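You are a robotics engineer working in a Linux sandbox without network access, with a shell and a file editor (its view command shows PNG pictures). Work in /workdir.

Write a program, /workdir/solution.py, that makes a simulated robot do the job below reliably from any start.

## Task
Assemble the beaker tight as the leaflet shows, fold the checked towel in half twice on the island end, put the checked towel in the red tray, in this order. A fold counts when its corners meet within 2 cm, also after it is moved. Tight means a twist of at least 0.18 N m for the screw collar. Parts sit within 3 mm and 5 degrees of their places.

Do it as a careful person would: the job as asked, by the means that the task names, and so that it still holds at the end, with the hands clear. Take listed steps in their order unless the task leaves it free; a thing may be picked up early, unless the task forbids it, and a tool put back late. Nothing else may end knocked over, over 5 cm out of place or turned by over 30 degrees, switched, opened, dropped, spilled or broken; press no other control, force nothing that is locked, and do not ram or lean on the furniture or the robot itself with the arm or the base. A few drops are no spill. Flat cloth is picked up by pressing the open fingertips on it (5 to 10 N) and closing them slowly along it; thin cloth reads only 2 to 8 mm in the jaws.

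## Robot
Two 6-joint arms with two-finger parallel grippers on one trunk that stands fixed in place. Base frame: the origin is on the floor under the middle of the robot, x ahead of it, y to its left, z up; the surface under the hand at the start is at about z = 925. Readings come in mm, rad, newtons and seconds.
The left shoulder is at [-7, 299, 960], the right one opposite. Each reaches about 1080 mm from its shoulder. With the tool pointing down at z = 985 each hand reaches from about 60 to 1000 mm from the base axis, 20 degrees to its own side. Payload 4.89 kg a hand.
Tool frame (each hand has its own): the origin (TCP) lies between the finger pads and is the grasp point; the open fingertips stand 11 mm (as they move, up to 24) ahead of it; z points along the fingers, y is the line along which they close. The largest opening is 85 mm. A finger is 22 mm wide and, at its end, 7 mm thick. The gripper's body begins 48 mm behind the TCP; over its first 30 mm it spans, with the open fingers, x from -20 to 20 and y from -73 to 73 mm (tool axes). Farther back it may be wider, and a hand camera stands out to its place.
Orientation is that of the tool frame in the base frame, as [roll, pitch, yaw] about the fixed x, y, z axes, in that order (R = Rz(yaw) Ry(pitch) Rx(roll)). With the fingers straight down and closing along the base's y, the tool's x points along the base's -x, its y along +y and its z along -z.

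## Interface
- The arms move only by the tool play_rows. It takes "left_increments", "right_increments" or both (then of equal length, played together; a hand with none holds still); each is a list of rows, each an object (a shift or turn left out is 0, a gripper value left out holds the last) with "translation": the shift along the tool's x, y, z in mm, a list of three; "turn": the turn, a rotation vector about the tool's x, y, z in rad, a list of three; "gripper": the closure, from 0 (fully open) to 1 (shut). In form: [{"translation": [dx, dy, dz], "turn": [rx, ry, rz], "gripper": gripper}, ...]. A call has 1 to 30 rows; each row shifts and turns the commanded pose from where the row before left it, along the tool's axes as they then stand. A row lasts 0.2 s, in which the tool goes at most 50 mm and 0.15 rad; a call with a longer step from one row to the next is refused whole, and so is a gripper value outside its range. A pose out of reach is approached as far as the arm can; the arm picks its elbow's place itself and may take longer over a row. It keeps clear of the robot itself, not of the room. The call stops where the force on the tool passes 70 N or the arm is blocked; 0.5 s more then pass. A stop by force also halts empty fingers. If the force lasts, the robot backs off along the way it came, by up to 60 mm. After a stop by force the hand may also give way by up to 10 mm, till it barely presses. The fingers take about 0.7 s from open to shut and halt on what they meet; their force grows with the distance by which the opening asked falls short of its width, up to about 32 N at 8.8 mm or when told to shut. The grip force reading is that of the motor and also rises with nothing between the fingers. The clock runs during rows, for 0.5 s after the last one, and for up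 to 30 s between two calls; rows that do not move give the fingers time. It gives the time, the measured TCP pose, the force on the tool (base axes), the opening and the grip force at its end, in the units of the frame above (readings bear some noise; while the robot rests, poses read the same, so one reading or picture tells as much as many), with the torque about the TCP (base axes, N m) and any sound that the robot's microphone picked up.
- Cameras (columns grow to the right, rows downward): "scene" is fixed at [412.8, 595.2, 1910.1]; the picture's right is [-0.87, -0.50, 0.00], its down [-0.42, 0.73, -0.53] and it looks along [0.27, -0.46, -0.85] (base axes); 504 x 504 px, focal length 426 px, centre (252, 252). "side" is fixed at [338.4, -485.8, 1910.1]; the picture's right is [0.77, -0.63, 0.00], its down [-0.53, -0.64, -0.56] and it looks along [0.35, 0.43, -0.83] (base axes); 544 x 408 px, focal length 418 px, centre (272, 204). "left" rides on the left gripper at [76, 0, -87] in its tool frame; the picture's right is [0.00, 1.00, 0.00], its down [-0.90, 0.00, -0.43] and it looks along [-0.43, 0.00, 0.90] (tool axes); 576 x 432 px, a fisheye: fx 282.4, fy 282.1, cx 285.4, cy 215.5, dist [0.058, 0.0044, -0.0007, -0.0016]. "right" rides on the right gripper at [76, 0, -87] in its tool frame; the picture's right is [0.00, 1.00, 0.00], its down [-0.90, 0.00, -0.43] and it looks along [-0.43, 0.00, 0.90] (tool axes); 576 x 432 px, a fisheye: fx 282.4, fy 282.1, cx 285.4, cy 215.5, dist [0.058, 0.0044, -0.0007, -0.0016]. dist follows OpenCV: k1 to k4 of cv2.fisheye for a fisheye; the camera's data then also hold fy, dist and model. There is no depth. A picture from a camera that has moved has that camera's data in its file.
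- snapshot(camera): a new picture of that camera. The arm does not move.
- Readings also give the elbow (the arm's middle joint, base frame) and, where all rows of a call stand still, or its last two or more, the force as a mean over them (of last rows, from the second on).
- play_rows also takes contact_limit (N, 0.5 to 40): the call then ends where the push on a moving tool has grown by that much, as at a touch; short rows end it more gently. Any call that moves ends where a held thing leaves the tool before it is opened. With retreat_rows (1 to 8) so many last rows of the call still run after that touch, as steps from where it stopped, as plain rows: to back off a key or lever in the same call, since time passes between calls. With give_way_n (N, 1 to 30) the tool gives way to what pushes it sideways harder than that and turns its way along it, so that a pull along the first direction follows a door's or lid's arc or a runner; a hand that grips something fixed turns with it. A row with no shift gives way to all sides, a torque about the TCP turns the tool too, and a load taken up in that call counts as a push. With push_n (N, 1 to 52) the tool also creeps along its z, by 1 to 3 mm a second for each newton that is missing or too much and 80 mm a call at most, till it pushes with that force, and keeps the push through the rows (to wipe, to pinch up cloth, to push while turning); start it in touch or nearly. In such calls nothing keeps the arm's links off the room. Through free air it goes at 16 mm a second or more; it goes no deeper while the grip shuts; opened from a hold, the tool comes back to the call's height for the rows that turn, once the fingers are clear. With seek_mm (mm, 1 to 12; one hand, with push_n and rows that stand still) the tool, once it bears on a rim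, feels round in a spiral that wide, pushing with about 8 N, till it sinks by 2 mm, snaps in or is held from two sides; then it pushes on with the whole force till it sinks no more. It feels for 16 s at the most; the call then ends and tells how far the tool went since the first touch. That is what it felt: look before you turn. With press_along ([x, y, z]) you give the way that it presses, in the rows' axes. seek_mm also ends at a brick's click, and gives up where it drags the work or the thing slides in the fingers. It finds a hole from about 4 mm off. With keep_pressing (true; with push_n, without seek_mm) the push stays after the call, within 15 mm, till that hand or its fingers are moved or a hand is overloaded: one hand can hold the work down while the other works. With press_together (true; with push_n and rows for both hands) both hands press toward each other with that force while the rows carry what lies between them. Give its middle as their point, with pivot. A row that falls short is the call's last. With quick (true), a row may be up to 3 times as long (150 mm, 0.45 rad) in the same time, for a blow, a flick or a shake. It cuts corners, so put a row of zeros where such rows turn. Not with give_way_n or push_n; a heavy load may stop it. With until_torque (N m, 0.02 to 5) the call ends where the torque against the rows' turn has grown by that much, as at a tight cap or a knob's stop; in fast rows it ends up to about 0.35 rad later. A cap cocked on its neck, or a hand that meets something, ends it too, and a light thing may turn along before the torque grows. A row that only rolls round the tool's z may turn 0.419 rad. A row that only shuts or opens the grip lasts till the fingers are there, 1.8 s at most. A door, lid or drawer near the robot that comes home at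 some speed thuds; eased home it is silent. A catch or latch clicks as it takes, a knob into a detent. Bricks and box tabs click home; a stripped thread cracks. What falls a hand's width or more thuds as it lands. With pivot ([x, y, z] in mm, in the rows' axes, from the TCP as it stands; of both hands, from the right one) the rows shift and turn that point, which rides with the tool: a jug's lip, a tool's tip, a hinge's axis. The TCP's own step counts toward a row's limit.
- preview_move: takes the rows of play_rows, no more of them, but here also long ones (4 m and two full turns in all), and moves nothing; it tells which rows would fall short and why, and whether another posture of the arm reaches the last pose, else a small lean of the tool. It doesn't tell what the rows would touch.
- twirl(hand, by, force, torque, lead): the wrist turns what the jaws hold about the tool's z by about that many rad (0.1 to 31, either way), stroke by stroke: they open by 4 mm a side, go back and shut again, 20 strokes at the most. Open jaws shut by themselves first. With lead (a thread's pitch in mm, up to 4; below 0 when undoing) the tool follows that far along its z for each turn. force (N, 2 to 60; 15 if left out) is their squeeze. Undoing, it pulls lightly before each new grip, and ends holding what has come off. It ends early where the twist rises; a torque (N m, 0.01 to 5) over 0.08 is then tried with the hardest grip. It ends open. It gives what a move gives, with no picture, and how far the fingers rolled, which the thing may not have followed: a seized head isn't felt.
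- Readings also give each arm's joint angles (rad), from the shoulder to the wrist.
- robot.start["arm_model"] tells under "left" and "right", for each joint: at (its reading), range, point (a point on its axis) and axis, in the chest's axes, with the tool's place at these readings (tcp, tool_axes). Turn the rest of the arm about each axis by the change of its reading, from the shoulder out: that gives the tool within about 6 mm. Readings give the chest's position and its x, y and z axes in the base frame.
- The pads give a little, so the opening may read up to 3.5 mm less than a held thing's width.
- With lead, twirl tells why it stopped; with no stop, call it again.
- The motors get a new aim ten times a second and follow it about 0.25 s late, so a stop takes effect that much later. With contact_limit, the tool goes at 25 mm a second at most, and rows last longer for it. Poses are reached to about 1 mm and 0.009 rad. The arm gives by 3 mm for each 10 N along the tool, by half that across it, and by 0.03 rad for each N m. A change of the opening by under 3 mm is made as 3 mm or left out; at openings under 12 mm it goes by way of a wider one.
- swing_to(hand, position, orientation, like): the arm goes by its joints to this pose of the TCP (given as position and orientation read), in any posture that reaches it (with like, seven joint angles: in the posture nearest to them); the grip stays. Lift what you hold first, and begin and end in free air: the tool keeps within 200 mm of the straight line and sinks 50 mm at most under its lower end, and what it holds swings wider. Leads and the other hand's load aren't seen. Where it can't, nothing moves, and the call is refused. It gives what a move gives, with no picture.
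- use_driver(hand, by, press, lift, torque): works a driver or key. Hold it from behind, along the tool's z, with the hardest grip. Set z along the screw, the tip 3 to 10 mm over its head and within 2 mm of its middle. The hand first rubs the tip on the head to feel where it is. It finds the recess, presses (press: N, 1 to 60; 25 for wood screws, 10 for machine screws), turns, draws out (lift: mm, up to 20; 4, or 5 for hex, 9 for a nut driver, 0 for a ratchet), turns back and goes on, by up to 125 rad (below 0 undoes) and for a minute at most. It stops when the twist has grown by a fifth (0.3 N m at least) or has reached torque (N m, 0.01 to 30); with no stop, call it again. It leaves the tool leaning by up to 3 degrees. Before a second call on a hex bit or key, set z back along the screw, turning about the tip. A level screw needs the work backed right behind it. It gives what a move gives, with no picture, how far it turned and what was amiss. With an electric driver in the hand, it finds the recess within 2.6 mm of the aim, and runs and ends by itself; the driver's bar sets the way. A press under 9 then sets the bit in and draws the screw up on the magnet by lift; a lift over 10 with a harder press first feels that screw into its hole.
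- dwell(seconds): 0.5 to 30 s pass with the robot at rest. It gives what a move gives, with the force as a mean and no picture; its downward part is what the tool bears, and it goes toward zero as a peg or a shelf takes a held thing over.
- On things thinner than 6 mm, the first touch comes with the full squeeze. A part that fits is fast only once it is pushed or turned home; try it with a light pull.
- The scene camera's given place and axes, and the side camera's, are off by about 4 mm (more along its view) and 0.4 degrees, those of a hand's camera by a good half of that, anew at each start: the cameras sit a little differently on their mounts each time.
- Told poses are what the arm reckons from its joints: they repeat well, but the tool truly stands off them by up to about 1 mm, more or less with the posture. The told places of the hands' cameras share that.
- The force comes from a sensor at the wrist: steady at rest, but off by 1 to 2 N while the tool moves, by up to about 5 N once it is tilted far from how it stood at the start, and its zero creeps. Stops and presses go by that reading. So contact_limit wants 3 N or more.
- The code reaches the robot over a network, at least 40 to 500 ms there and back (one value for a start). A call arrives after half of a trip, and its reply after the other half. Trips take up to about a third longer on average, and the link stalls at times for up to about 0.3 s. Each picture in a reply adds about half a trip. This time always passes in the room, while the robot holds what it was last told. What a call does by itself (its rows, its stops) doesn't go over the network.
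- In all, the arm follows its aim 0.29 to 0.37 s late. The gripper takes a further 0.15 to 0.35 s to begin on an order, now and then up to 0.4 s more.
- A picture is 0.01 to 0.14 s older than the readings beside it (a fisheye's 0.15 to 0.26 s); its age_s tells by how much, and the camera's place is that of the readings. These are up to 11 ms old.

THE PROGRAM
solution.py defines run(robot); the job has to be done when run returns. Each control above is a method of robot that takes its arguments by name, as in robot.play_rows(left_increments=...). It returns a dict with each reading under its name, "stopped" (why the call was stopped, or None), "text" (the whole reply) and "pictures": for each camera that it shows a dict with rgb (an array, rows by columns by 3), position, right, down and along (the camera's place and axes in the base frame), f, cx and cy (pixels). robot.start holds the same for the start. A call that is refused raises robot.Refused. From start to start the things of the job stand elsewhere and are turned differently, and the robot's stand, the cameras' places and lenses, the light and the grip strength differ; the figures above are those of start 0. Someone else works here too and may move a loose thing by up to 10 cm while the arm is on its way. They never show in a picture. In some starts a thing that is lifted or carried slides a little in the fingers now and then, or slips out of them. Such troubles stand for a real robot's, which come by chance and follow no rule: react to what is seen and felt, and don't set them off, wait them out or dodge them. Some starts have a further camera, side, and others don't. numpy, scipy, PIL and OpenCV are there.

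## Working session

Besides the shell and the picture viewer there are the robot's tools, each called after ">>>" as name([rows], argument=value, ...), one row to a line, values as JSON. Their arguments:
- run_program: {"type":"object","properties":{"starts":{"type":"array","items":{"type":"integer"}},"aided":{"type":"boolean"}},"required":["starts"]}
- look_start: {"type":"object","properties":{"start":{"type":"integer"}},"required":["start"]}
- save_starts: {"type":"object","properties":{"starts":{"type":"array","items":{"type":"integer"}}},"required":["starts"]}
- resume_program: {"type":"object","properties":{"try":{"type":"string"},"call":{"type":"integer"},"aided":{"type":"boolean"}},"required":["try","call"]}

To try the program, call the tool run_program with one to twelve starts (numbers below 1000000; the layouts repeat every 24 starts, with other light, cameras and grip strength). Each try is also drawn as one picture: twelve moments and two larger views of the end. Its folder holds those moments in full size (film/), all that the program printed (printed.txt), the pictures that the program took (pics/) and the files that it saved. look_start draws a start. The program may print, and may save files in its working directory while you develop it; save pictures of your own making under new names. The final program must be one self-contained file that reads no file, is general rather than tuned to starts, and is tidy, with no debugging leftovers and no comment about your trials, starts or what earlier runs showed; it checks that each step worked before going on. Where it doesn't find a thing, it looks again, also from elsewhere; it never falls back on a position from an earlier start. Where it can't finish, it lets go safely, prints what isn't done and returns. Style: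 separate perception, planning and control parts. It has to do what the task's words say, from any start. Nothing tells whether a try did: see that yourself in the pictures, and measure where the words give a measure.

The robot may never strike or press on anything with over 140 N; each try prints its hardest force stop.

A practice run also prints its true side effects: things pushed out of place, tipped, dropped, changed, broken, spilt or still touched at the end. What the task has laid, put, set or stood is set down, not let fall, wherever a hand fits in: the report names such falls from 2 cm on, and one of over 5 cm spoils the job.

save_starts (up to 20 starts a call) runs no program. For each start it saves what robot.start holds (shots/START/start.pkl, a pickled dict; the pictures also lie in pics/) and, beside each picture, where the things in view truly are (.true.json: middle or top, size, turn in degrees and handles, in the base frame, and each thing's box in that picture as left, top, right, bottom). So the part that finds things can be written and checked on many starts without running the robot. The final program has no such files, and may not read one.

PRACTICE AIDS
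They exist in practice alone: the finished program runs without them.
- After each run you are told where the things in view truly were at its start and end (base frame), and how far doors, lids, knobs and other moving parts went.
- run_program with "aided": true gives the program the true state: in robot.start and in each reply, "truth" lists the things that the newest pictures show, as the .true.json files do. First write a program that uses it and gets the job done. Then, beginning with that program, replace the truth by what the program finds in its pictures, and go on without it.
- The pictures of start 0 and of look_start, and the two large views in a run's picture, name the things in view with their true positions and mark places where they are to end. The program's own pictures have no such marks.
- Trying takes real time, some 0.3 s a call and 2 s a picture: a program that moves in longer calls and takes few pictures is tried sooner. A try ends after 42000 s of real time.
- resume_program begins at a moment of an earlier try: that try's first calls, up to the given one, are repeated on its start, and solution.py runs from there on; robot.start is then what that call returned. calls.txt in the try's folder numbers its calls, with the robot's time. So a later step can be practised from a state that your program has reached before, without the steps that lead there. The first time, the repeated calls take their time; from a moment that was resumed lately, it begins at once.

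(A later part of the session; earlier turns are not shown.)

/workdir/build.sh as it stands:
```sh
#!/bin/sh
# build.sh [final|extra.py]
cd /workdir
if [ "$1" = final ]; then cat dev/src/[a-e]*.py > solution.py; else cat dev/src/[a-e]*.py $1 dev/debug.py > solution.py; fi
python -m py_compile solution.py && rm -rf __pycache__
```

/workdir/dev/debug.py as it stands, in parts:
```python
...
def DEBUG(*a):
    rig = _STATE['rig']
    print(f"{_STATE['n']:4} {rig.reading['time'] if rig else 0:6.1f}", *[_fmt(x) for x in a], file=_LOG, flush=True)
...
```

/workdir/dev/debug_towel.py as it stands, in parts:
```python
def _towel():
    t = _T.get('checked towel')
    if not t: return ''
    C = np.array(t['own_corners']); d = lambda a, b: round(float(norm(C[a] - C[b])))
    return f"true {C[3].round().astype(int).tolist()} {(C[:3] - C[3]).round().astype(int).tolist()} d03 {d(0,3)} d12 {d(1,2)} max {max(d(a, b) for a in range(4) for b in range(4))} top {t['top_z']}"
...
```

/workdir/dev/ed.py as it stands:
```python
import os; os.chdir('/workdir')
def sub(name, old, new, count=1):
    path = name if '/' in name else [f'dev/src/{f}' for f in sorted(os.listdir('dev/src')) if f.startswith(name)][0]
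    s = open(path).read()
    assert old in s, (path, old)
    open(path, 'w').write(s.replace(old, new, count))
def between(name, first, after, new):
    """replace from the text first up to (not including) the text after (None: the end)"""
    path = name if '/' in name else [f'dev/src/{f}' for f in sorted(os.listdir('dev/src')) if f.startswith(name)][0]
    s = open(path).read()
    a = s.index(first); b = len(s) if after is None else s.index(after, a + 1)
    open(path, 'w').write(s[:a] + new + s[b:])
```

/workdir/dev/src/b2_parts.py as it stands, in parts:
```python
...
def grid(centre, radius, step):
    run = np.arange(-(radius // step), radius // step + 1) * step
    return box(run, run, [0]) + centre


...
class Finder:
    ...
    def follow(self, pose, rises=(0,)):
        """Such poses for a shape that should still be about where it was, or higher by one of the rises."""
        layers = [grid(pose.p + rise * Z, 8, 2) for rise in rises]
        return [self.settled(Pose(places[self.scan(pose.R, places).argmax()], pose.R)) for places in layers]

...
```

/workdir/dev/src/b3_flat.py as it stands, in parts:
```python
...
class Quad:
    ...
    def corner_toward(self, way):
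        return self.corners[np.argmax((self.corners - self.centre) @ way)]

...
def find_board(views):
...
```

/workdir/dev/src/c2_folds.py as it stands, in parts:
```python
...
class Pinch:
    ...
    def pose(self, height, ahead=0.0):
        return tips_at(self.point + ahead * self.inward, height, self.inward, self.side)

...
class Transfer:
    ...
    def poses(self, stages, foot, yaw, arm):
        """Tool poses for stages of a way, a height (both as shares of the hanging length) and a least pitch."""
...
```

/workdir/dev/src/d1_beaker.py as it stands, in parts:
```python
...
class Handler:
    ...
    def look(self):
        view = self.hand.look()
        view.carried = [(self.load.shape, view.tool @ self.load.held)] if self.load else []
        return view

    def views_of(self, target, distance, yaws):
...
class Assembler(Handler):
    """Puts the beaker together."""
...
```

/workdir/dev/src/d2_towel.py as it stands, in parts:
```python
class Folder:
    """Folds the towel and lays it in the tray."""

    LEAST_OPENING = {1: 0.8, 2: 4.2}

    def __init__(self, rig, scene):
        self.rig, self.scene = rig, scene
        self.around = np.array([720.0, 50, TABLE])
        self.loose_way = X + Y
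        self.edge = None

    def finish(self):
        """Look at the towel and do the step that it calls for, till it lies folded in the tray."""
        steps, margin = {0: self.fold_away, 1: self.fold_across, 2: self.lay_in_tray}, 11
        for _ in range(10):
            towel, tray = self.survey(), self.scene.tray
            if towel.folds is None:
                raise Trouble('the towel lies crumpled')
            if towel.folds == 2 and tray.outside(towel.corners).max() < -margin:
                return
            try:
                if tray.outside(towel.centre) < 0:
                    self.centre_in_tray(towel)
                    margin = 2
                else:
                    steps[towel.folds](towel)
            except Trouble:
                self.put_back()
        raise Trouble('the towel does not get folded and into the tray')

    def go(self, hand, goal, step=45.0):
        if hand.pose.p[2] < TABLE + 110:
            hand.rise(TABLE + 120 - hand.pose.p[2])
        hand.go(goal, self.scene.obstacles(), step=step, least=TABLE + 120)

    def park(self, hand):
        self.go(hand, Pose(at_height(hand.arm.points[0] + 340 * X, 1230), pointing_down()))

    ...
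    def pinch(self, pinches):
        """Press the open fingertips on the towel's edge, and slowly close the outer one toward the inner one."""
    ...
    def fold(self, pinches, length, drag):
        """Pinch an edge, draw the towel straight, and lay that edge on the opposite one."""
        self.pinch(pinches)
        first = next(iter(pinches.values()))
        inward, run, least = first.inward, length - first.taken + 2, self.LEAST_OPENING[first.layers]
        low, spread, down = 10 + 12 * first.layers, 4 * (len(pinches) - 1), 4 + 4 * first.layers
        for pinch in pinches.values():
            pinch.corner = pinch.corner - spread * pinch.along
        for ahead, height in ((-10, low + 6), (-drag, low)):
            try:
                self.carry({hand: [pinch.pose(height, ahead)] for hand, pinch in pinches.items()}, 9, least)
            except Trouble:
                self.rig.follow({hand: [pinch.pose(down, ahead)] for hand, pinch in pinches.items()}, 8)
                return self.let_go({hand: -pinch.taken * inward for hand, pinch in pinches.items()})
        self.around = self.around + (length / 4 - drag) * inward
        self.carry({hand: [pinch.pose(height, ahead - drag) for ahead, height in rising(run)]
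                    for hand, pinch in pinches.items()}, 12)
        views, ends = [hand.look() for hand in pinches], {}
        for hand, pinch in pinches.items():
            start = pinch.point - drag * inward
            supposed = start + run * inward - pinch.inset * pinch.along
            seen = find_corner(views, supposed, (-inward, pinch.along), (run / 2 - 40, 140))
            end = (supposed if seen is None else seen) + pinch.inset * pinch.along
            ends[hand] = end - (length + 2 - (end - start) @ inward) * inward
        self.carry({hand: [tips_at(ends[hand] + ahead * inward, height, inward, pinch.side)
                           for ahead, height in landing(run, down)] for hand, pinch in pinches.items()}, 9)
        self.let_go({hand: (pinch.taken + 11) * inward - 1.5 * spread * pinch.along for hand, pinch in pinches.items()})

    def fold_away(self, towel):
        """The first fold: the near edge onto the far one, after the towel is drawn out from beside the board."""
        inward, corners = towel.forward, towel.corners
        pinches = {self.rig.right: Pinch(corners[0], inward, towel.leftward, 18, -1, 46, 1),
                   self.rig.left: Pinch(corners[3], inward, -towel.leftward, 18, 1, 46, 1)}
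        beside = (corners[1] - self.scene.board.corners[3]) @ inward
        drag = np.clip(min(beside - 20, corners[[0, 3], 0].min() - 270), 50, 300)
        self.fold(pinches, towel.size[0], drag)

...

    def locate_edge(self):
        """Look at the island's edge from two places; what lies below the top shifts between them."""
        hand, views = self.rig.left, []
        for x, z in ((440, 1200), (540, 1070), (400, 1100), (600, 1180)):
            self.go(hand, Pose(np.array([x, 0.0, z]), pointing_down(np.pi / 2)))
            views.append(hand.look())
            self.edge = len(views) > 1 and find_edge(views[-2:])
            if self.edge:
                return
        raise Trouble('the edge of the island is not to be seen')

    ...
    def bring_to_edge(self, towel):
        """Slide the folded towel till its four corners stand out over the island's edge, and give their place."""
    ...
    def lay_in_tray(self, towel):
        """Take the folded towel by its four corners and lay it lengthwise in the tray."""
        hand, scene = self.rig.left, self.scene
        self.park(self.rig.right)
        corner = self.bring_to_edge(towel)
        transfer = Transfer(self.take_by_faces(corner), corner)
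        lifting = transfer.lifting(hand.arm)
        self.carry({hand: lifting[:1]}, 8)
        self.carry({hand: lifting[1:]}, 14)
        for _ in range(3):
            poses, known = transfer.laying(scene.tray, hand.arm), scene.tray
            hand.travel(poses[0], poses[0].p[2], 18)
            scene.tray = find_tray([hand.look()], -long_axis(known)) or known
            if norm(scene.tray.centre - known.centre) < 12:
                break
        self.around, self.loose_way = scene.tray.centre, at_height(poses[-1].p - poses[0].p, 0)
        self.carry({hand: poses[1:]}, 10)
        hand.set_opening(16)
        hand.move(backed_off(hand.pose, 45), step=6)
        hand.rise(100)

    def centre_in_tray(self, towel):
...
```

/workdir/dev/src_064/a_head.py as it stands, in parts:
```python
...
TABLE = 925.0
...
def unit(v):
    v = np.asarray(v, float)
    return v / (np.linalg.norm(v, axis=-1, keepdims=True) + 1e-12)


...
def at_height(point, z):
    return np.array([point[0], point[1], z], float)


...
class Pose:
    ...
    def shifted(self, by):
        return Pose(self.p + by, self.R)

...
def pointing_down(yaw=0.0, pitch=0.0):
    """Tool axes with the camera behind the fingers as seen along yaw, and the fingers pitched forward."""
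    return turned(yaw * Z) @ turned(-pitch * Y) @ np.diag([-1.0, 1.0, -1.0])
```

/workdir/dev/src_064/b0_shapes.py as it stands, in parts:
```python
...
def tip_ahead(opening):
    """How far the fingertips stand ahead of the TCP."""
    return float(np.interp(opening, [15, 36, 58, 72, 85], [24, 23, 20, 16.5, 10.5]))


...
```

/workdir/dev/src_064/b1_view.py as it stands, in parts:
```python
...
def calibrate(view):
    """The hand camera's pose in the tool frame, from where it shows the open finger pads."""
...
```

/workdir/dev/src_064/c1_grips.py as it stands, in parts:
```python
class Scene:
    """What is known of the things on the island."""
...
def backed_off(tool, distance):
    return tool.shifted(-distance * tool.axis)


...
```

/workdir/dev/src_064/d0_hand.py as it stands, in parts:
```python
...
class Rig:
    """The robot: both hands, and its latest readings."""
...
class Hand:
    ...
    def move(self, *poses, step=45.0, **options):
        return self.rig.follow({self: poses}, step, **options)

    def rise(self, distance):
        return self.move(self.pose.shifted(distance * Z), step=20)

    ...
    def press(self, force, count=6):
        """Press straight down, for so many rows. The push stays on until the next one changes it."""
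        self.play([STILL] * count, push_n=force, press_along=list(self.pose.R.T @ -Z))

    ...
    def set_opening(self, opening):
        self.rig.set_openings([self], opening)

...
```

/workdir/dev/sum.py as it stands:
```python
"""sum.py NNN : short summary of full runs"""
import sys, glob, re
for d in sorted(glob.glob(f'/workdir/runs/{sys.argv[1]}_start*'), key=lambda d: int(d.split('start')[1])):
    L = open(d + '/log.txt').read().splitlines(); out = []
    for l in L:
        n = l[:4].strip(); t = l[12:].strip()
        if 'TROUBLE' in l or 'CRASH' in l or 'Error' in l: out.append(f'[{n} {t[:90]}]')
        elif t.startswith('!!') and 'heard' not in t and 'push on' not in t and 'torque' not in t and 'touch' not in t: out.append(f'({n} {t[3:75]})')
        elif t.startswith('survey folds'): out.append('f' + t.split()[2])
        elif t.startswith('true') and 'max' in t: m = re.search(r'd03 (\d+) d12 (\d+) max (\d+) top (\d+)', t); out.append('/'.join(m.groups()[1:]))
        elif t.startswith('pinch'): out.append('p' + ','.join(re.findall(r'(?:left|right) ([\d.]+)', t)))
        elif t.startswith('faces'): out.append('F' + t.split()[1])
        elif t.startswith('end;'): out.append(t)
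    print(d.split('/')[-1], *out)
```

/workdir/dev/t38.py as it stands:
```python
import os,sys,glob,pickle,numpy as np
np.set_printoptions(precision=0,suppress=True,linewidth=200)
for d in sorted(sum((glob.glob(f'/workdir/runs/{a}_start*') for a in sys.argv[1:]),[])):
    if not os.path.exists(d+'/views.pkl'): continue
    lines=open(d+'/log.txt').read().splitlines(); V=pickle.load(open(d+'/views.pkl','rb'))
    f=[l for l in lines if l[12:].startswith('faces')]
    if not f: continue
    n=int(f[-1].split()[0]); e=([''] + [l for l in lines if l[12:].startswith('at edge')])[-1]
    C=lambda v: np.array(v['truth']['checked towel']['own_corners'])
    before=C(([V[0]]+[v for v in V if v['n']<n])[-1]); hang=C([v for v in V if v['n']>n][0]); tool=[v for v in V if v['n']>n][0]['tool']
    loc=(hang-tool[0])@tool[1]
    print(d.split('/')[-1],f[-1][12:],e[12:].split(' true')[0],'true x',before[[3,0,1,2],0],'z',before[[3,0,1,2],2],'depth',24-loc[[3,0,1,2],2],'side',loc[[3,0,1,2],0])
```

View /workdir/v/a.png

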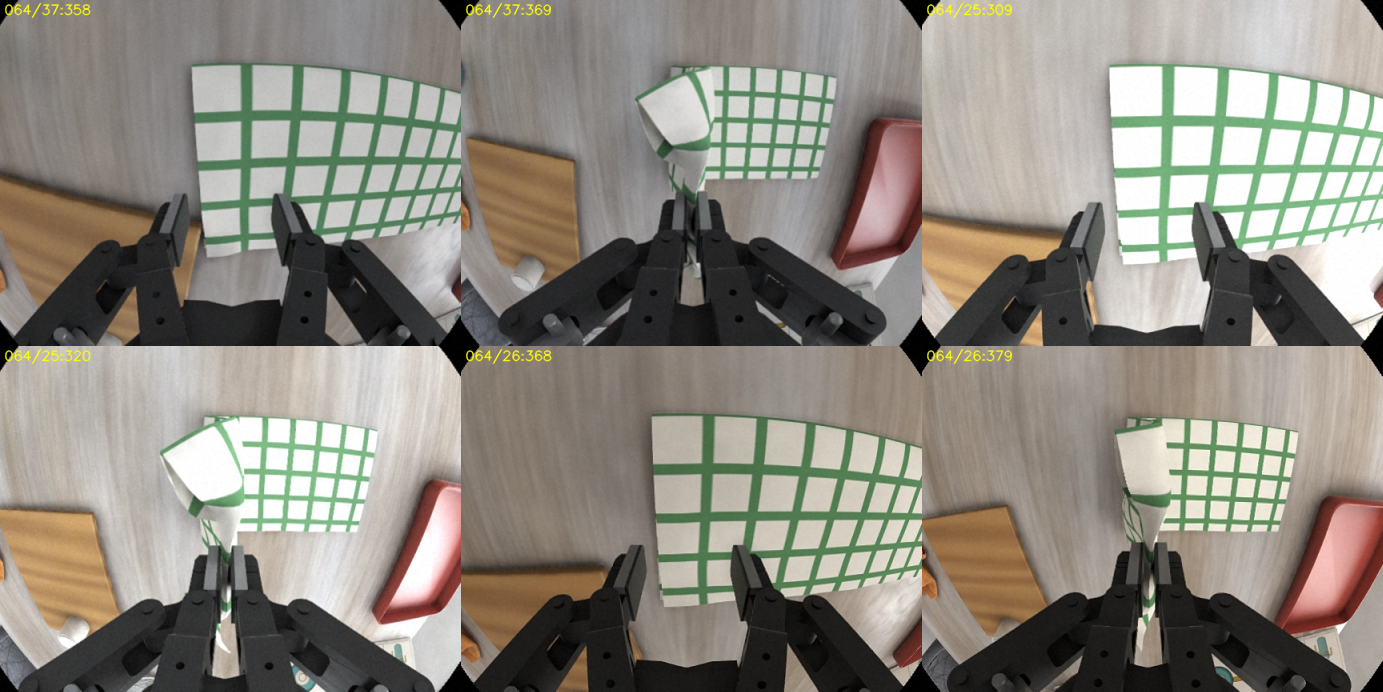

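```bash
cd /workdir && python - <<'EOF'
import sys; sys.path[:0]=['dev']
from ed import *
sub('d2','''    LEAST_OPENING = {1: 0.8, 2: 4.2}
''','''    # What the fingers have to read with so many layers pinched: at first, and once two pinches were given up.
    LEAST_OPENING = {1: (0.8, 0.8), 2: (5.8, 4.2)}
''')
sub('d2','''        self.edge = None
''','''        self.edge, self.poor_pinches = None, 0
''')
sub('d2','''        inward, run, least = first.inward, length - first.taken + 2, self.LEAST_OPENING[first.layers]
''','''        inward, run = first.inward, length - first.taken + 2
        least = self.LEAST_OPENING[first.layers][self.poor_pinches >= 2]
''')
sub('d2','''            except Trouble:
                self.rig.follow({hand: [pinch.pose(down, ahead)]''','''            except Trouble:
                self.poor_pinches += 1
                self.rig.follow({hand: [pinch.pose(down, ahead)]''')
sub('d2','min(beside - 20, corners','min(beside + 15, corners')
sub('d2','''    def locate_edge(self):''','''    def pat(self, corner, middle):
        """Press the layers at a corner of the folded towel onto each other."""
        hand, place = self.rig.left, corner + 25 * unit(at_height(middle - corner, 0))
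        tool = Pose(at_height(place, TABLE + 16 + tip_ahead(14)), pointing_down())
        hand.set_opening(14)
        self.go(hand, tool.shifted(40 * Z))
        hand.move(tool, step=8)
        hand.press(7, 8)
        hand.rise(100)

    def locate_edge(self):''')
sub('d2','''        self.park(self.rig.right)
        corner = self.bring_to_edge(towel)
''','''        self.park(self.rig.right)
        self.pat(towel.corner_toward(self.loose_way), towel.centre)
        corner = self.bring_to_edge(towel)
''')
sub('d2','''        hand.move(backed_off(hand.pose, 45), step=6)
        hand.rise(100)
''','''        hand.move(backed_off(hand.pose, 45), step=6)
        self.pat(poses[-1](tip_ahead(0) * Z) + transfer.inset * unit(self.loose_way), scene.tray.centre)
''')
EOF
cat > dev/xt2.py <<'EOF'

def run(robot):
    """towel only; in about half of the starts the first pinch of the second fold is given up"""
    rig, scene = Rig(robot), Scene()
    rig.calibrate()
    job = Assembler(rig.right, scene)
    scene.board = find_board(job.views_of(at_height([760, -330], TABLE), 400, (0.9, -0.9, 0)))
    scene.clutter = grid(scene.board.centre + 115 * Z, 120, 30)
    folder = Folder(rig, scene)
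    if int(robot.start['left_position'][0] * 10) % 2:
        folder.poor_pinches = 1; folder.LEAST_OPENING = {1: (0.8, 0.8), 2: (99, 4.2)}; DEBUG('forced retry')
    pat = folder.pat
    def patted(*a):
        rig.left.look(); DEBUG('before pat', _towel()); pat(*a); rig.left.look(); DEBUG('after pat', _towel(), a[0])
    folder.pat = patted
    folder.finish()
    DEBUG(_towel())
EOF
./build.sh dev/xt2.py
```

```text
(no output)
```

>>> run_program(starts=[37,25,27,29,36,28,30,32,33,35], aided=true)

```text
start 37: the program ran to its end; ended at 319 s after 156 calls; force stops 0; side effects: none; picture: runs/069_start37/film.png
truly, at the start (base frame, mm): beaker cup middle [678.0, -209.0, 990.0], turned -101.0 degrees; handle ring middle [876.0, -207.0, 958.0], turned 98.0 degrees; spout middle [810.0, -350.0, 957.0], turned -159.0 degrees; screw collar middle [615.0, -290.0, 948.0], turned 25.0 degrees; spout cover middle [728.0, -300.0, 959.0], turned 170.0 degrees; checked towel middle [750.0, 63.0, 926.0], its own corners [[601.0, 267.0, 926.0], [600.0, -144.0, 926.0], [900.0, -144.0, 926.0], [898.0, 267.0, 926.0]], 100% lying open; island end top [690.0, -62.0, 925.0], turned -90.0 degrees; tray top [690.0, 390.0, 929.0], turned -86.0 degrees; drying board middle [764.0, -288.0, 957.0], turned -101.0 degrees
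truly, at the end (base frame, mm): beaker cup middle [678.0, -209.0, 990.0], turned -101.0 degrees; handle ring middle [876.0, -207.0, 958.0], turned 98.0 degrees; spout middle [810.0, -350.0, 957.0], turned -159.0 degrees; screw collar middle [615.0, -290.0, 948.0], turned 25.0 degrees; spout cover middle [728.0, -300.0, 959.0], turned 170.0 degrees; checked towel middle [687.0, 397.0, 932.0], its own corners [[586.0, 461.0, 931.0], [585.0, 457.0, 932.0], [589.0, 457.0, 940.0], [587.0, 463.0, 930.0]], 26% lying open; island end top [690.0, -62.0, 925.0], turned -90.0 degrees; tray top [690.0, 390.0, 929.0], turned -86.0 degrees; red tray middle [690.0, 390.0, 942.0], turned -86.0 degrees; orange t-shirt middle [711.0, -539.0, 955.0], its own corners (two of the hem, then the upper outer ends) [[679.0, -550.0, 934.0], [705.0, -557.0, 926.0], [769.0, -625.0, 926.0], [684.0, -439.0, 927.0]], the middle of its top edge [755.0, -522.0, 927.0], 21% lying open; beaker leaflet middle [1044.0, 280.0, 1058.0], turned -92.0 degrees
truly, parts that move: island top drawer slides from 0 (shut) to 428 (open) mm: 0 at the start, 0 to 0 on the way, 0 at the end; island second drawer slides from 0 (shut) to 428 (open) mm: 0 at the start, 0 to 0 on the way, 0 at the end

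start 25: the program ran to its end; ended at 605 s after 272 calls; force stops 0; side effects: none; picture: runs/069_start25/film.png
truly, at the start (base frame, mm): beaker cup middle [633.0, -244.0, 990.0], turned -81.0 degrees; handle ring middle [885.0, -337.0, 970.0], turned -91.0 degrees; spout middle [777.0, -244.0, 957.0], turned -126.0 degrees; screw collar middle [641.0, -393.0, 948.0], turned 57.0 degrees; spout cover middle [766.0, -412.0, 959.0], turned -13.0 degrees; checked towel middle [726.0, 17.0, 926.0], its own corners [[574.0, 220.0, 926.0], [579.0, -192.0, 926.0], [879.0, -188.0, 926.0], [871.0, 224.0, 926.0]], 100% lying open; island end top [690.0, -113.0, 925.0], turned -90.0 degrees; tray top [693.0, 371.0, 929.0], turned -90.0 degrees
truly, at the end (base frame, mm): beaker cup middle [550.0, -406.0, 953.0], turned 84.0 degrees; handle ring middle [885.0, -337.0, 970.0], turned -91.0 degrees; spout middle [777.0, -244.0, 957.0], turned -126.0 degrees; screw collar middle [641.0, -393.0, 948.0], turned 57.0 degrees; spout cover middle [766.0, -412.0, 959.0], turned -13.0 degrees; checked towel middle [529.0, -89.0, 933.0], its own corners [[586.0, 19.0, 928.0], [570.0, -7.0, 947.0], [574.0, -169.0, 948.0], [586.0, 18.0, 926.0]], 25% lying open; island end top [690.0, -113.0, 925.0], turned -90.0 degrees; tray top [693.0, 371.0, 929.0], turned -90.0 degrees; drying board middle [780.0, -336.0, 957.0], turned -91.0 degrees
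truly, parts that move: island top drawer slides from 0 (shut) to 428 (open) mm: 0 at the start, 0 to 0 on the way, 0 at the end; island second drawer slides from 0 (shut) to 428 (open) mm: 0 at the start, 0 to 0 on the way, 0 at the end
<run_path>.Trouble: the towel lies crumpled

start 27: the program ran to its end; ended at 313 s after 156 calls; force stops 0; side effects: none; picture: runs/069_start27/film.png
truly, at the start (base frame, mm): beaker cup middle [692.0, -198.0, 990.0], turned -141.0 degrees; handle ring middle [934.0, -303.0, 958.0], turned -25.0 degrees; spout middle [805.0, -150.0, 957.0], turned 168.0 degrees; screw collar middle [685.0, -284.0, 948.0], turned -92.0 degrees; spout cover middle [763.0, -282.0, 959.0], turned 178.0 degrees; checked towel middle [821.0, 110.0, 926.0], its own corners [[669.0, 314.0, 926.0], [673.0, -98.0, 926.0], [973.0, -95.0, 926.0], [967.0, 317.0, 926.0]], 100% lying open; island end top [740.0, -12.0, 925.0], turned -90.0 degrees; tray top [805.0, 443.0, 929.0], turned -91.0 degrees
truly, at the end (base frame, mm): beaker cup middle [694.0, -275.0, 986.0], turned 173.0 degrees; handle ring middle [934.0, -303.0, 958.0], turned -25.0 degrees; spout middle [805.0, -150.0, 957.0], turned 168.0 degrees; screw collar middle [685.0, -284.0, 948.0], turned -92.0 degrees; spout cover middle [763.0, -282.0, 959.0], turned 178.0 degrees; checked towel middle [795.0, 452.0, 932.0], its own corners [[693.0, 518.0, 931.0], [697.0, 520.0, 932.0], [699.0, 518.0, 940.0], [695.0, 519.0, 930.0]], 26% lying open; island end top [740.0, -12.0, 925.0], turned -90.0 degrees; tray top [805.0, 443.0, 929.0], turned -91.0 degrees; red tray middle [805.0, 443.0, 942.0], turned -91.0 degrees; beaker leaflet middle [1120.0, 338.0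, 1058.0], turned -90.0 degrees
truly, parts that move: island top drawer slides from 0 (shut) to 428 (open) mm: 0 at the start, 0 to 0 on the way, 0 at the end; island second drawer slides from 0 (shut) to 428 (open) mm: 0 at the start, 0 to 0 on the way, 0 at the end

start 29: the program ran to its end; ended at 301 s after 155 calls; force stops 0; side effects: none; picture: runs/069_start29/film.png
truly, at the start (base frame, mm): beaker cup middle [600.0, -352.0, 990.0], turned 93.0 degrees; handle ring middle [904.0, -478.0, 958.0], turned -176.0 degrees; spout middle [759.0, -401.0, 957.0], turned -134.0 degrees; screw collar middle [612.0, -454.0, 948.0], turned 146.0 degrees; spout cover middle [733.0, -537.0, 959.0], turned 4.0 degrees; checked towel middle [779.0, -86.0, 926.0], its own corners [[618.0, 111.0, 926.0], [641.0, -301.0, 926.0], [940.0, -284.0, 926.0], [916.0, 127.0, 926.0]], 100% lying open; island end top [690.0, -212.0, 925.0], turned -90.0 degrees; tray top [720.0, 247.0, 929.0], turned -91.0 degrees; drying board middle [750.0, -433.0, 957.0], turned -90.0 degrees; orange t-shirt middle [711.0, -689.0, 955.0], its own corners (two of the hem, then the upper outer ends) [[679.0, -700.0, 934.0], [705.0, -707.0, 926.0], [769.0, -775.0, 926.0], [684.0, -589.0, 927.0]], the middle of its top edge [755.0, -672.0, 927.0], 21% lying open
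truly, at the end (base frame, mm): beaker cup middle [509.0, -410.0, 953.0], turned -89.0 degrees; handle ring middle [904.0, -478.0, 958.0], turned -176.0 degrees; spout middle [759.0, -401.0, 957.0], turned -134.0 degrees; screw collar middle [612.0, -454.0, 948.0], turned 146.0 degrees; spout cover middle [733.0, -537.0, 959.0], turned 4.0 degrees; checked towel middle [710.0, 255.0, 932.0], its own corners [[615.0, 325.0, 931.0], [615.0, 328.0, 933.0], [615.0, 328.0, 939.0], [616.0, 327.0, 930.0]], 27% lying open; island end top [690.0, -212.0, 925.0], turned -90.0 degrees; tray top [720.0, 247.0, 929.0], turned -91.0 degrees; red tray middle [720.0, 247.0, 942.0], turned -91.0 degrees; beaker leaflet middle [1071.0, 150.0, 1058.0], turned -84.0 degrees
truly, parts that move: island second drawer slides from 0 (shut) to 428 (open) mm: 0 at the start, 0 to 0 on the way, 0 at the end

start 36: the program ran to its end; ended at 425 s after 188 calls; force stops 0; side effects: none; picture: runs/069_start36/film.png
truly, at the start (base frame, mm): beaker cup middle [610.0, -238.0, 990.0], turned -64.0 degrees; handle ring middle [816.0, -221.0, 953.0], turned 48.0 degrees; spout middle [774.0, -411.0, 952.0], turned -62.0 degrees; screw collar middle [607.0, -341.0, 948.0], turned -59.0 degrees; spout cover middle [706.0, -308.0, 959.0], turned 176.0 degrees; checked towel middle [724.0, 72.0, 926.0], its own corners [[577.0, 278.0, 926.0], [572.0, -133.0, 926.0], [872.0, -136.0, 926.0], [874.0, 275.0, 926.0]], 100% lying open; island end top [640.0, -62.0, 925.0], turned -90.0 degrees; tray top [663.0, 391.0, 929.0], turned -90.0 degrees
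truly, at the end (base frame, mm): beaker cup middle [660.0, -310.0, 964.0], turned 24.0 degrees; handle ring middle [816.0, -221.0, 953.0], turned 48.0 degrees; spout middle [774.0, -411.0, 951.0], turned -62.0 degrees; screw collar middle [606.0, -342.0, 948.0], turned -59.0 degrees; spout cover middle [719.0, -305.0, 959.0], turned 177.0 degrees; checked towel middle [647.0, 402.0, 932.0], its own corners [[550.0, 470.0, 932.0], [551.0, 472.0, 933.0], [556.0, 469.0, 940.0], [549.0, 471.0, 930.0]], 25% lying open; island end top [640.0, -62.0, 925.0], turned -90.0 degrees; tray top [663.0, 391.0, 929.0], turned -90.0 degrees; red tray middle [663.0, 391.0, 942.0], turned -90.0 degrees; orange t-shirt middle [661.0, -539.0, 955.0], its own corners (two of the hem, then the upper outer ends) [[629.0, -550.0, 934.0], [655.0, -557.0, 926.0], [719.0, -625.0, 926.0], [634.0, -439.0, 927.0]], the middle of its top edge [705.0, -522.0, 927.0], 21% lying open; beaker leaflet middle [974.0, 313.0, 1058.0], turned -91.0 degrees
truly, parts that move: island top drawer slides from 0 (shut) to 428 (open) mm: 0 at the start, 0 to 0 on the way, 0 at the end; island second drawer slides from 0 (shut) to 428 (open) mm: 0 at the start, 0 to 0 on the way, 0 at the end

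start 28: the program ran to its end; ended at 547 s after 285 calls; force stops 0; side effects: none; picture: runs/069_start28/film.png
truly, at the start (base frame, mm): beaker cup middle [638.0, -254.0, 990.0], turned 75.0 degrees; handle ring middle [885.0, -361.0, 958.0], turned -5.0 degrees; spout middle [751.0, -205.0, 957.0], turned 46.0 degrees; screw collar middle [625.0, -342.0, 948.0], turned 136.0 degrees; spout cover middle [748.0, -346.0, 959.0], turned -147.0 degrees; checked towel middle [737.0, 69.0, 926.0], its own corners [[602.0, 284.0, 926.0], [573.0, -127.0, 926.0], [872.0, -147.0, 926.0], [899.0, 263.0, 926.0]], 100% lying open; island end top [690.0, -62.0, 925.0], turned -90.0 degrees; tray top [708.0, 401.0, 929.0], turned -98.0 degrees
truly, at the end (base frame, mm): beaker cup middle [638.0, -254.0, 990.0], turned 75.0 degrees; handle ring middle [885.0, -361.0, 958.0], turned -5.0 degrees; spout middle [751.0, -205.0, 957.0], turned 46.0 degrees; screw collar middle [625.0, -342.0, 948.0], turned 136.0 degrees; spout cover middle [748.0, -346.0, 959.0], turned -147.0 degrees; checked towel middle [552.0, 102.0, 931.0], its own corners [[621.0, 214.0, 928.0], [613.0, 214.0, 929.0], [568.0, 20.0, 948.0], [620.0, 212.0, 926.0]], 29% lying open; island end top [690.0, -62.0, 925.0], turned -90.0 degrees; tray top [708.0, 401.0, 929.0], turned -98.0 degrees; red tray middle [708.0, 401.0, 942.0], turned -98.0 degrees
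truly, parts that move: island top drawer slides from 0 (shut) to 428 (open) mm: 0 at the start, 0 to 0 on the way, 0 at the end; island second drawer slides from 0 (shut) to 428 (open) mm: 0 at the start, 0 to 0 on the way, 0 at the end
<run_path>.Trouble: the towel does not get folded and into the tray

start 30: the program ran to its end; ended at 41 s after 29 calls; force stops 0; side effects: none; picture: runs/069_start30/film.png
truly, at the start (base frame, mm): beaker cup middle [556.0, -352.0, 990.0], turned 47.0 degrees; handle ring middle [859.0, -332.0, 958.0], turned 60.0 degrees; spout middle [725.0, -323.0, 957.0], turned -177.0 degrees; screw collar middle [575.0, -513.0, 948.0], turned -137.0 degrees; spout cover middle [739.0, -499.0, 959.0], turned -88.0 degrees; checked towel middle [700.0, -87.0, 926.0], its own corners [[551.0, 118.0, 926.0], [550.0, -294.0, 926.0], [850.0, -294.0, 926.0], [848.0, 117.0, 926.0]], 100% lying open; island end top [640.0, -212.0, 925.0], turned -90.0 degrees; tray top [694.0, 249.0, 929.0], turned -97.0 degrees
truly, at the end (base frame, mm): beaker cup middle [556.0, -352.0, 990.0], turned 47.0 degrees; handle ring middle [859.0, -332.0, 958.0], turned 60.0 degrees; spout middle [725.0, -323.0, 957.0], turned -177.0 degrees; screw collar middle [575.0, -513.0, 948.0], turned -137.0 degrees; spout cover middle [739.0, -499.0, 959.0], turned -88.0 degrees; checked towel middle [700.0, -87.0, 926.0], its own corners [[551.0, 118.0, 926.0], [550.0, -294.0, 926.0], [850.0, -294.0, 926.0], [848.0, 117.0, 926.0]], 100% lying open; island end top [640.0, -212.0, 925.0], turned -90.0 degrees; tray top [694.0, 249.0, 929.0], turned -97.0 degrees; red tray middle [694.0, 249.0, 942.0], turned -97.0 degrees; drying board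 middle [708.0, -422.0, 957.0], turned -90.0 degrees
<run_path>.Trouble: the towel lies crumpled

start 32: the program ran to its end; ended at 436 s after 208 calls; force stops 0; side effects: none; picture: runs/069_start32/film.png
truly, at the start (base frame, mm): beaker cup middle [671.0, -261.0, 990.0], turned -177.0 degrees; handle ring middle [888.0, -185.0, 942.0], turned 158.0 degrees; spout middle [772.0, -281.0, 957.0], turned -79.0 degrees; screw collar middle [670.0, -353.0, 948.0], turned -114.0 degrees; spout cover middle [779.0, -432.0, 959.0], turned 139.0 degrees; checked towel middle [800.0, 13.0, 926.0], its own corners [[651.0, 218.0, 926.0], [650.0, -194.0, 926.0], [950.0, -194.0, 926.0], [948.0, 217.0, 926.0]], 100% lying open; island end top [740.0, -112.0, 925.0], turned -90.0 degrees; tray top [718.0, 354.0, 929.0], turned -88.0 degrees
truly, at the end (base frame, mm): beaker cup middle [672.0, -258.0, 990.0], turned -167.0 degrees; handle ring middle [851.0, -190.0, 941.0], turned -173.0 degrees; spout middle [772.0, -281.0, 957.0], turned -79.0 degrees; screw collar middle [670.0, -353.0, 948.0], turned -114.0 degrees; spout cover middle [779.0, -432.0, 959.0], turned 139.0 degrees; checked towel middle [708.0, 355.0, 932.0], its own corners [[608.0, 422.0, 931.0], [608.0, 420.0, 933.0], [612.0, 419.0, 941.0], [609.0, 423.0, 930.0]], 26% lying open; island end top [740.0, -112.0, 925.0], turned -90.0 degrees; tray top [718.0, 354.0, 929.0], turned -88.0 degrees; red tray middle [718.0, 354.0, 942.0], turned -88.0 degrees

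start 33: the program ran to its end; ended at 365 s after 186 calls; force stops 0; side effects: none; picture: runs/069_start33/film.png
truly, at the start (base frame, mm): beaker cup middle [603.0, -184.0, 990.0], turned 162.0 degrees; handle ring middle [797.0, -356.0, 949.0], turned 12.0 degrees; spout middle [604.0, -383.0, 957.0], turned -58.0 degrees; screw collar middle [596.0, -299.0, 948.0], turned -18.0 degrees; spout cover middle [807.0, -214.0, 959.0], turned -42.0 degrees; checked towel middle [696.0, 77.0, 926.0], its own corners [[549.0, 284.0, 926.0], [543.0, -127.0, 926.0], [843.0, -132.0, 926.0], [847.0, 280.0, 926.0]], 100% lying open; island end top [640.0, -62.0, 925.0], turned -90.0 degrees; tray top [675.0, 408.0, 929.0], turned -96.0 degrees
truly, at the end (base frame, mm): beaker cup middle [605.0, -187.0, 990.0], turned 170.0 degrees; handle ring middle [797.0, -356.0, 949.0], turned 12.0 degrees; spout middle [604.0, -383.0, 957.0], turned -58.0 degrees; screw collar middle [596.0, -299.0, 948.0], turned -18.0 degrees; spout cover middle [807.0, -214.0, 959.0], turned -42.0 degrees; checked towel middle [662.0, 418.0, 932.0], its own corners [[573.0, 496.0, 931.0], [574.0, 498.0, 933.0], [577.0, 495.0, 939.0], [574.0, 498.0, 930.0]], 27% lying open; island end top [640.0, -62.0, 925.0], turned -90.0 degrees; tray top [675.0, 408.0, 929.0], turned -96.0 degrees; red tray middle [675.0, 408.0, 942.0], turned -96.0 degrees; beaker leaflet middle [960.0, 278.0, 1058.0], turned -88.0 degrees; orange t-shirt middle [661.0, -539.0, 955.0], its own corners (two of the hem, then the upper outer ends) [[629.0, -550.0, 934.0], [655.0, -557.0, 926.0], [719.0, -625.0, 926.0], [634.0, -439.0, 927.0]], the middle of its top edge [705.0, -522.0, 927.0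], 21% lying open; drying board middle [680.0, -276.0, 957.0], turned -91.0 degrees
truly, parts that move: island top drawer slides from 0 (shut) to 428 (open) mm: 0 at the start, 0 to 0 on the way, 0 at the end; island second drawer slides from 0 (shut) to 428 (open) mm: 0 at the start, 0 to 0 on the way, 0 at the end

start 35: the program ran to its end; ended at 339 s after 162 calls; force stops 0; side effects: none; picture: runs/069_start35/film.png
truly, at the start (base frame, mm): beaker cup middle [709.0, -280.0, 990.0], turned -162.0 degrees; handle ring middle [875.0, -289.0, 964.0], turned 109.0 degrees; spout middle [801.0, -417.0, 957.0], turned -172.0 degrees; screw collar middle [609.0, -366.0, 948.0], turned -18.0 degrees; spout cover middle [612.0, -276.0, 959.0], turned -163.0 degrees; checked towel middle [716.0, 29.0, 926.0], its own corners [[569.0, 236.0, 926.0], [564.0, -176.0, 926.0], [863.0, -179.0, 926.0], [867.0, 232.0, 926.0]], 99% lying open; island end top [690.0, -112.0, 925.0], turned -90.0 degrees; tray top [682.0, 350.0, 929.0], turned -86.0 degrees
truly, at the end (base frame, mm): beaker cup middle [709.0, -280.0, 990.0], turned -162.0 degrees; handle ring middle [875.0, -289.0, 964.0], turned 109.0 degrees; spout middle [801.0, -417.0, 957.0], turned -172.0 degrees; screw collar middle [609.0, -366.0, 948.0], turned -18.0 degrees; spout cover middle [612.0, -276.0, 959.0], turned -163.0 degrees; checked towel middle [666.0, 363.0, 932.0], its own corners [[561.0, 421.0, 932.0], [565.0, 425.0, 932.0], [565.0, 425.0, 940.0], [561.0, 421.0, 930.0]], 27% lying open; island end top [690.0, -112.0, 925.0], turned -90.0 degrees; tray top [681.0, 353.0, 929.0], turned -87.0 degrees; red tray middle [681.0, 353.0, 942.0], turned -87.0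 degrees; beaker leaflet middle [1031.0, 239.0, 1058.0], turned -91.0 degrees; orange t-shirt middle [711.0, -589.0, 955.0], its own corners (two of the hem, then the upper outer ends) [[679.0, -600.0, 934.0], [705.0, -607.0, 926.0], [769.0, -675.0, 926.0], [684.0, -489.0, 927.0]], the middle of its top edge [755.0, -572.0, 927.0], 21% lying open
truly, parts that move: island top drawer slides from 0 (shut) to 428 (open) mm: 0 at the start, 0 to 0 on the way, 0 at the end; island second drawer slides from 0 (shut) to 428 (open) mm: 0 at the start, 0 to 0 on the way, 0 at the end
```

```bash
cd /workdir && python dev/sum.py 069; python dev/t38.py 069; grep -c "forced" runs/069*/log.txt; grep "pat " runs/069*/log.txt | sed 's/runs.069_//; s/.log.txt:.\{12\}/ /'
```

```text
069_start25 f0 300/509/939 p2.60,3.30 f1 9/418/934 p2.60 [75 TROUBLE in carry the towel has left the fingers] f1 14/417/943 p3.60 [100 TROUBLE in carry the towel has left the fingers] f1 6/417/946 p3.30 [129 TROUBLE in carry the towel has left the fingers] f1 7/417/955 p4.00 [153 TROUBLE in carry the towel has left the fingers] f1 5/416/946 p5.00 [177 TROUBLE in carry the towel has left the fingers] f1 2/416/945 p4.30 [201 TROUBLE in carry the towel has left the fingers] f1 5/411/945 p3.60 [229 TROUBLE in carry the towel has left the fingers] f1 6/409/947 p10.60 fNone 162/189/962 [272 CRASH] end; real s 1214.44
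069_start27 f0 300/510/939 p3.10,4.10 f1 10/418/936 p7.70 f2 9/11/941 F6.50 f2 8/11/945 8/11/945 end; real s 702.96
069_start28 f0 300/509/938 p3.60,3.60 f1 7/418/931 p6.80 [71 TROUBLE in carry the towel has left the fingers] f1 19/415/962 p12.00 f2 199/202/962 [131 TROUBLE in bring_to_edge the towel does not come to the edge] f2 200/202/961 [156 TROUBLE in bring_to_edge the towel does not come to the edge] f2 200/202/961 [181 TROUBLE in bring_to_edge the towel does not come to the edge] f2 200/202/961 [206 TROUBLE in bring_to_edge the towel does not come to the edge] f2 200/202/961 [231 TROUBLE in bring_to_edge the towel does not come to the edge] f2 200/202/961 [256 TROUBLE in bring_to_edge the towel does not come to the edge] f2 200/202/961 [281 TROUBLE in bring_to_edge the towel does not come to the edge] [285 CRASH] end; real s 730.40
069_start29 f0 299/510/939 p4.50,4.50 f1 7/416/933 p7.60 f2 18/20/945 F6.70 f2 6/9/945 6/9/945 end; real s 671.47
069_start30 fNone 300/509/939 [29 CRASH] end; real s 41.87
069_start32 f0 300/509/939 p2.90,2.90 f1 10/417/936 p4.90 [74 TROUBLE in carry the towel has left the fingers] f1 14/417/943 p7.90 [99 TROUBLE in carry the towel has left the fingers] f1 9/418/941 p7.60 f2 6/7/943 (167 stopped in row 3 (left hand): the held thing left the tool; the commande) (179 stopped in row 17 (left hand): the held thing left the tool; the command) F5.90 f2 9/12/949 9/12/949 end; real s 927.35
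069_start33 f0 300/509/939 p4.00,4.00 f1 13/417/938 p6.70 [76 TROUBLE in carry the towel has left the fingers] f1 8/417/933 p6.40 f2 5/7/940 (145 stopped in row 3 (left hand): the held thing left the tool; the commande) F5.10 f2 7/10/945 7/10/945 end; real s 758.78
069_start35 f0 299/509/939 p3.40,3.40 f1 7/416/933 p6.80 f2 7/10/941 (121 stopped in row 3 (left hand): the held thing left the tool; the commande) F4.60 f2 8/11/945 8/11/945 end; real s 695.27
069_start36 f0 300/508/939 p4.00,3.60 f1 13/415/937 p6.30 [79 TROUBLE in carry the towel has left the fingers] f1 9/417/935 p7.60 f2 18/19/945 (147 stopped in row 3 (left hand): the held thing left the tool; the commande) F5.70 f2 9/12/945 9/12/945 end; real s 849.28
069_start37 f0 300/508/939 p4.30,4.00 f1 11/417/936 p6.80 f2 5/8/941 (115 stopped in row 3 (left hand): the held thing left the tool; the commande) F6.80 f2 9/12/945 9/12/945 end; real s 695.41
069_start27 faces 6.50 [ 1.  -0.5  6. ] at edge 371.00 [332.    3.3 933. ] true x [337. 335. 335. 334.] z [915. 916. 917. 928.] depth [34. 38. 40. 38.] side [ 0.  2. -2. -2.]
069_start29 faces 6.70 [0.1 0.5 2.5] at edge 321.50 [284.4 -54.5 933. ] true x [293. 291. 288. 286.] z [921. 923. 923. 931.] depth [28. 31. 35. 37.] side [-1.  0. -3. -2.]
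069_start32 faces 5.90 [-0.5  1.6  4. ] at edge 371.00 [334.    4.1 933. ] true x [339. 337. 336. 340.] z [919. 921. 922. 932.] depth [32. 36. 39. 35.] side [-3. -2. -2. -4.]
069_start33 faces 5.10 [2.7 2.4 6.1] at edge 271.50 [234.3   3.6 933. ] true x [238. 237. 236. 238.] z [918. 920. 922. 934.] depth [32. 35. 38. 34.] side [-2. -1. -2. -2.]
069_start35 faces 4.60 [0.4 3.1 7.2] at edge 321.50 [286.4   6.  933. ] true x [289. 287. 287. 286.] z [920. 921. 922. 933.] depth [32. 36. 36. 36.] side [5. 5. 1. 0.]
069_start36 faces 5.70 [3.8 1.1 8.1] at edge 271.50 [235.5   3.3 933. ] true x [238. 237. 235. 238.] z [918. 920. 922. 933.] depth [33. 36. 39. 36.] side [-1. -1. -1. -1.]
069_start37 faces 6.80 [-1.2 -0.1  3.3] at edge 320.50 [283.5   3.4 933. ] true x [290. 289. 286. 287.] z [919. 920. 920. 929.] depth [30. 33. 36. 34.] side [-5. -6. -1. -1.]
runs/069_start25/log.txt:1
runs/069_start27/log.txt:0
runs/069_start28/log.txt:1
runs/069_start29/log.txt:0
runs/069_start30/log.txt:1
runs/069_start32/log.txt:0
runs/069_start33/log.txt:0
runs/069_start35/log.txt:0
runs/069_start36/log.txt:1
runs/069_start37/log.txt:0
start27 before pat true [669, 258, 926] [[0, 2, 2], [3, 1, 2], [2, -1, 11]] d03 3 d12 9 max 11 top 941.0
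start27 after pat true [669, 258, 926] [[0, 2, 2], [3, 1, 2], [2, 0, 7]] d03 3 d12 5 max 7 top 940.0 [669.7 256.2 932. ]
start27 before pat true [695, 519, 930] [[-2, -1, 1], [2, 1, 2], [4, -2, 14]] d03 2 d12 13 max 15 top 945.0
start27 after pat true [695, 519, 930] [[-2, -1, 1], [2, 1, 2], [4, -1, 10]] d03 2 d12 8 max 11 top 945.0 [697.4 511.9 937.1]
start28 before pat true [620, 212, 926] [[1, 2, 2], [-11, 2, 5], [-52, -192, 22]] d03 3 d12 199 max 202 top 962.0
start28 after pat true [620, 212, 926] [[1, 2, 2], [-7, 2, 3], [-52, -192, 22]] d03 3 d12 200 max 202 top 961.0 [615.  210.7 927. ]
start28 before pat true [620, 212, 926] [[1, 2, 2], [-7, 2, 3], [-52, -192, 22]] d03 3 d12 200 max 202 top 961.0
start28 after pat true [620, 212, 926] [[1, 2, 2], [-7, 2, 3], [-52, -192, 22]] d03 3 d12 200 max 202 top 961.0 [611.7 211.4 927. ]
start28 before pat true [620, 212, 926] [[1, 2, 2], [-7, 2, 3], [-52, -192, 22]] d03 3 d12 200 max 202 top 961.0
start28 after pat true [620, 212, 926] [[1, 2, 2], [-7, 2, 3], [-52, -192, 22]] d03 3 d12 200 max 202 top 961.0 [612.5 211.9 927. ]
start28 before pat true [620, 212, 926] [[1, 2, 2], [-7, 2, 3], [-52, -192, 22]] d03 3 d12 200 max 202 top 961.0
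start28 after pat true [620, 212, 926] [[1, 2, 2], [-7, 2, 3], [-52, -192, 22]] d03 3 d12 200 max 202 top 961.0 [612.2 212.7 932. ]
start28 before pat true [620, 212, 926] [[1, 2, 2], [-7, 2, 3], [-52, -192, 22]] d03 3 d12 200 max 202 top 961.0
start28 after pat true [620, 212, 926] [[1, 2, 2], [-7, 2, 3], [-52, -192, 22]] d03 3 d12 200 max 202 top 961.0 [613.7 212.7 927. ]
start28 before pat true [620, 212, 926] [[1, 2, 2], [-7, 2, 3], [-52, -192, 22]] d03 3 d12 200 max 202 top 961.0
start28 after pat true [620, 212, 926] [[1, 2, 2], [-7, 2, 3], [-52, -192, 22]] d03 3 d12 200 max 202 top 961.0 [613.7 213.1 927. ]
start28 before pat true [620, 212, 926] [[1, 2, 2], [-7, 2, 3], [-52, -192, 22]] d03 3 d12 200 max 202 top 961.0
start28 after pat true [620, 212, 926] [[1, 2, 2], [-7, 2, 3], [-52, -192, 22]] d03 3 d12 200 max 202 top 961.0 [612.2 212.3 927. ]
start29 before pat true [620, 50, 926] [[1, 2, 1], [-1, 5, 2], [4, 2, 19]] d03 2 d12 18 max 20 top 945.0
start29 after pat true [620, 50, 926] [[1, 2, 2], [4, 4, 3], [5, 5, 7]] d03 3 d12 4 max 10 top 941.0 [622.6  57.1 932. ]
start29 before pat true [616, 327, 930] [[-1, -2, 1], [-1, 1, 3], [-1, 1, 9]] d03 2 d12 6 max 9 top 945.0
start29 after pat true [616, 327, 930] [[-1, -2, 1], [-1, 1, 3], [-1, 1, 9]] d03 2 d12 6 max 9 top 945.0 [616.  318.2 937.2]
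start32 before pat true [653, 123, 926] [[1, 2, 2], [0, 4, 3], [0, -1, 7]] d03 3 d12 6 max 7 top 943.0
start32 after pat true [653, 123, 926] [[1, 2, 2], [0, 4, 3], [0, -1, 6]] d03 3 d12 6 max 6 top 943.0 [653.2 125.5 927. ]
start32 before pat true [609, 423, 930] [[-1, -1, 1], [-1, -3, 3], [4, -4, 12]] d03 2 d12 10 max 13 top 949.0
start32 after pat true [609, 423, 930] [[-1, -1, 1], [-1, -3, 3], [3, -4, 11]] d03 2 d12 9 max 12 top 949.0 [611.3 414.7 937.2]
start33 before pat true [576, 220, 926] [[1, 1, 2], [2, 2, 3], [0, -1, 7]] d03 2 d12 5 max 7 top 940.0
start33 after pat true [576, 220, 926] [[1, 1, 2], [2, 2, 3], [0, -1, 7]] d03 2 d12 5 max 7 top 940.0 [574.7 218.3 932. ]
start33 before pat true [573, 498, 930] [[0, -2, 2], [1, 0, 3], [5, -4, 9]] d03 3 d12 8 max 11 top 945.0
start33 after pat true [574, 498, 930] [[-1, -2, 1], [0, 0, 3], [3, -3, 9]] d03 2 d12 7 max 10 top 945.0 [576.1 486.8 937.2]
start35 before pat true [579, 177, 926] [[2, 1, 2], [5, -1, 2], [5, -1, 9]] d03 3 d12 7 max 10 top 941.0
start35 after pat true [579, 177, 926] [[2, 1, 2], [5, -1, 2], [5, -1, 6]] d03 3 d12 4 max 8 top 941.0 [585.1 173.1 932. ]
start35 before pat true [561, 421, 930] [[0, 0, 2], [4, 4, 2], [4, 4, 10]] d03 2 d12 8 max 11 top 946.0
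start35 after pat true [561, 421, 930] [[0, 0, 2], [4, 4, 2], [4, 4, 10]] d03 2 d12 8 max 11 top 945.0 [571.6 417.2 937.3]
start36 before pat true [576, 219, 926] [[1, 1, 2], [-1, 3, 2], [-3, -3, 19]] d03 2 d12 18 max 19 top 945.0
start36 after pat true [576, 219, 926] [[1, 1, 2], [2, 2, 3], [-1, -1, 8]] d03 2 d12 7 max 8 top 940.0 [573.1 220.2 932. ]
start36 before pat true [549, 471, 930] [[1, -1, 2], [2, 1, 3], [7, -2, 9]] d03 2 d12 8 max 12 top 945.0
start36 after pat true [549, 471, 930] [[1, -1, 2], [2, 1, 3], [7, -2, 10]] d03 2 d12 9 max 12 top 945.0 [558.6 458.6 937.3]
start37 before pat true [617, 207, 926] [[3, 1, 2], [1, 5, 2], [0, 3, 7]] d03 4 d12 5 max 8 top 941.0
start37 after pat true [618, 207, 926] [[2, 1, 2], [0, 5, 2], [-1, 3, 6]] d03 3 d12 5 max 7 top 941.0 [616.6 214.3 932. ]
start37 before pat true [587, 463, 930] [[-1, -2, 1], [-2, -6, 2], [2, -6, 11]] d03 2 d12 10 max 13 top 945.0
start37 after pat true [587, 463, 930] [[-1, -2, 1], [-2, -6, 2], [2, -6, 10]] d03 2 d12 9 max 12 top 945.0 [586.7 452.  937.2]
```

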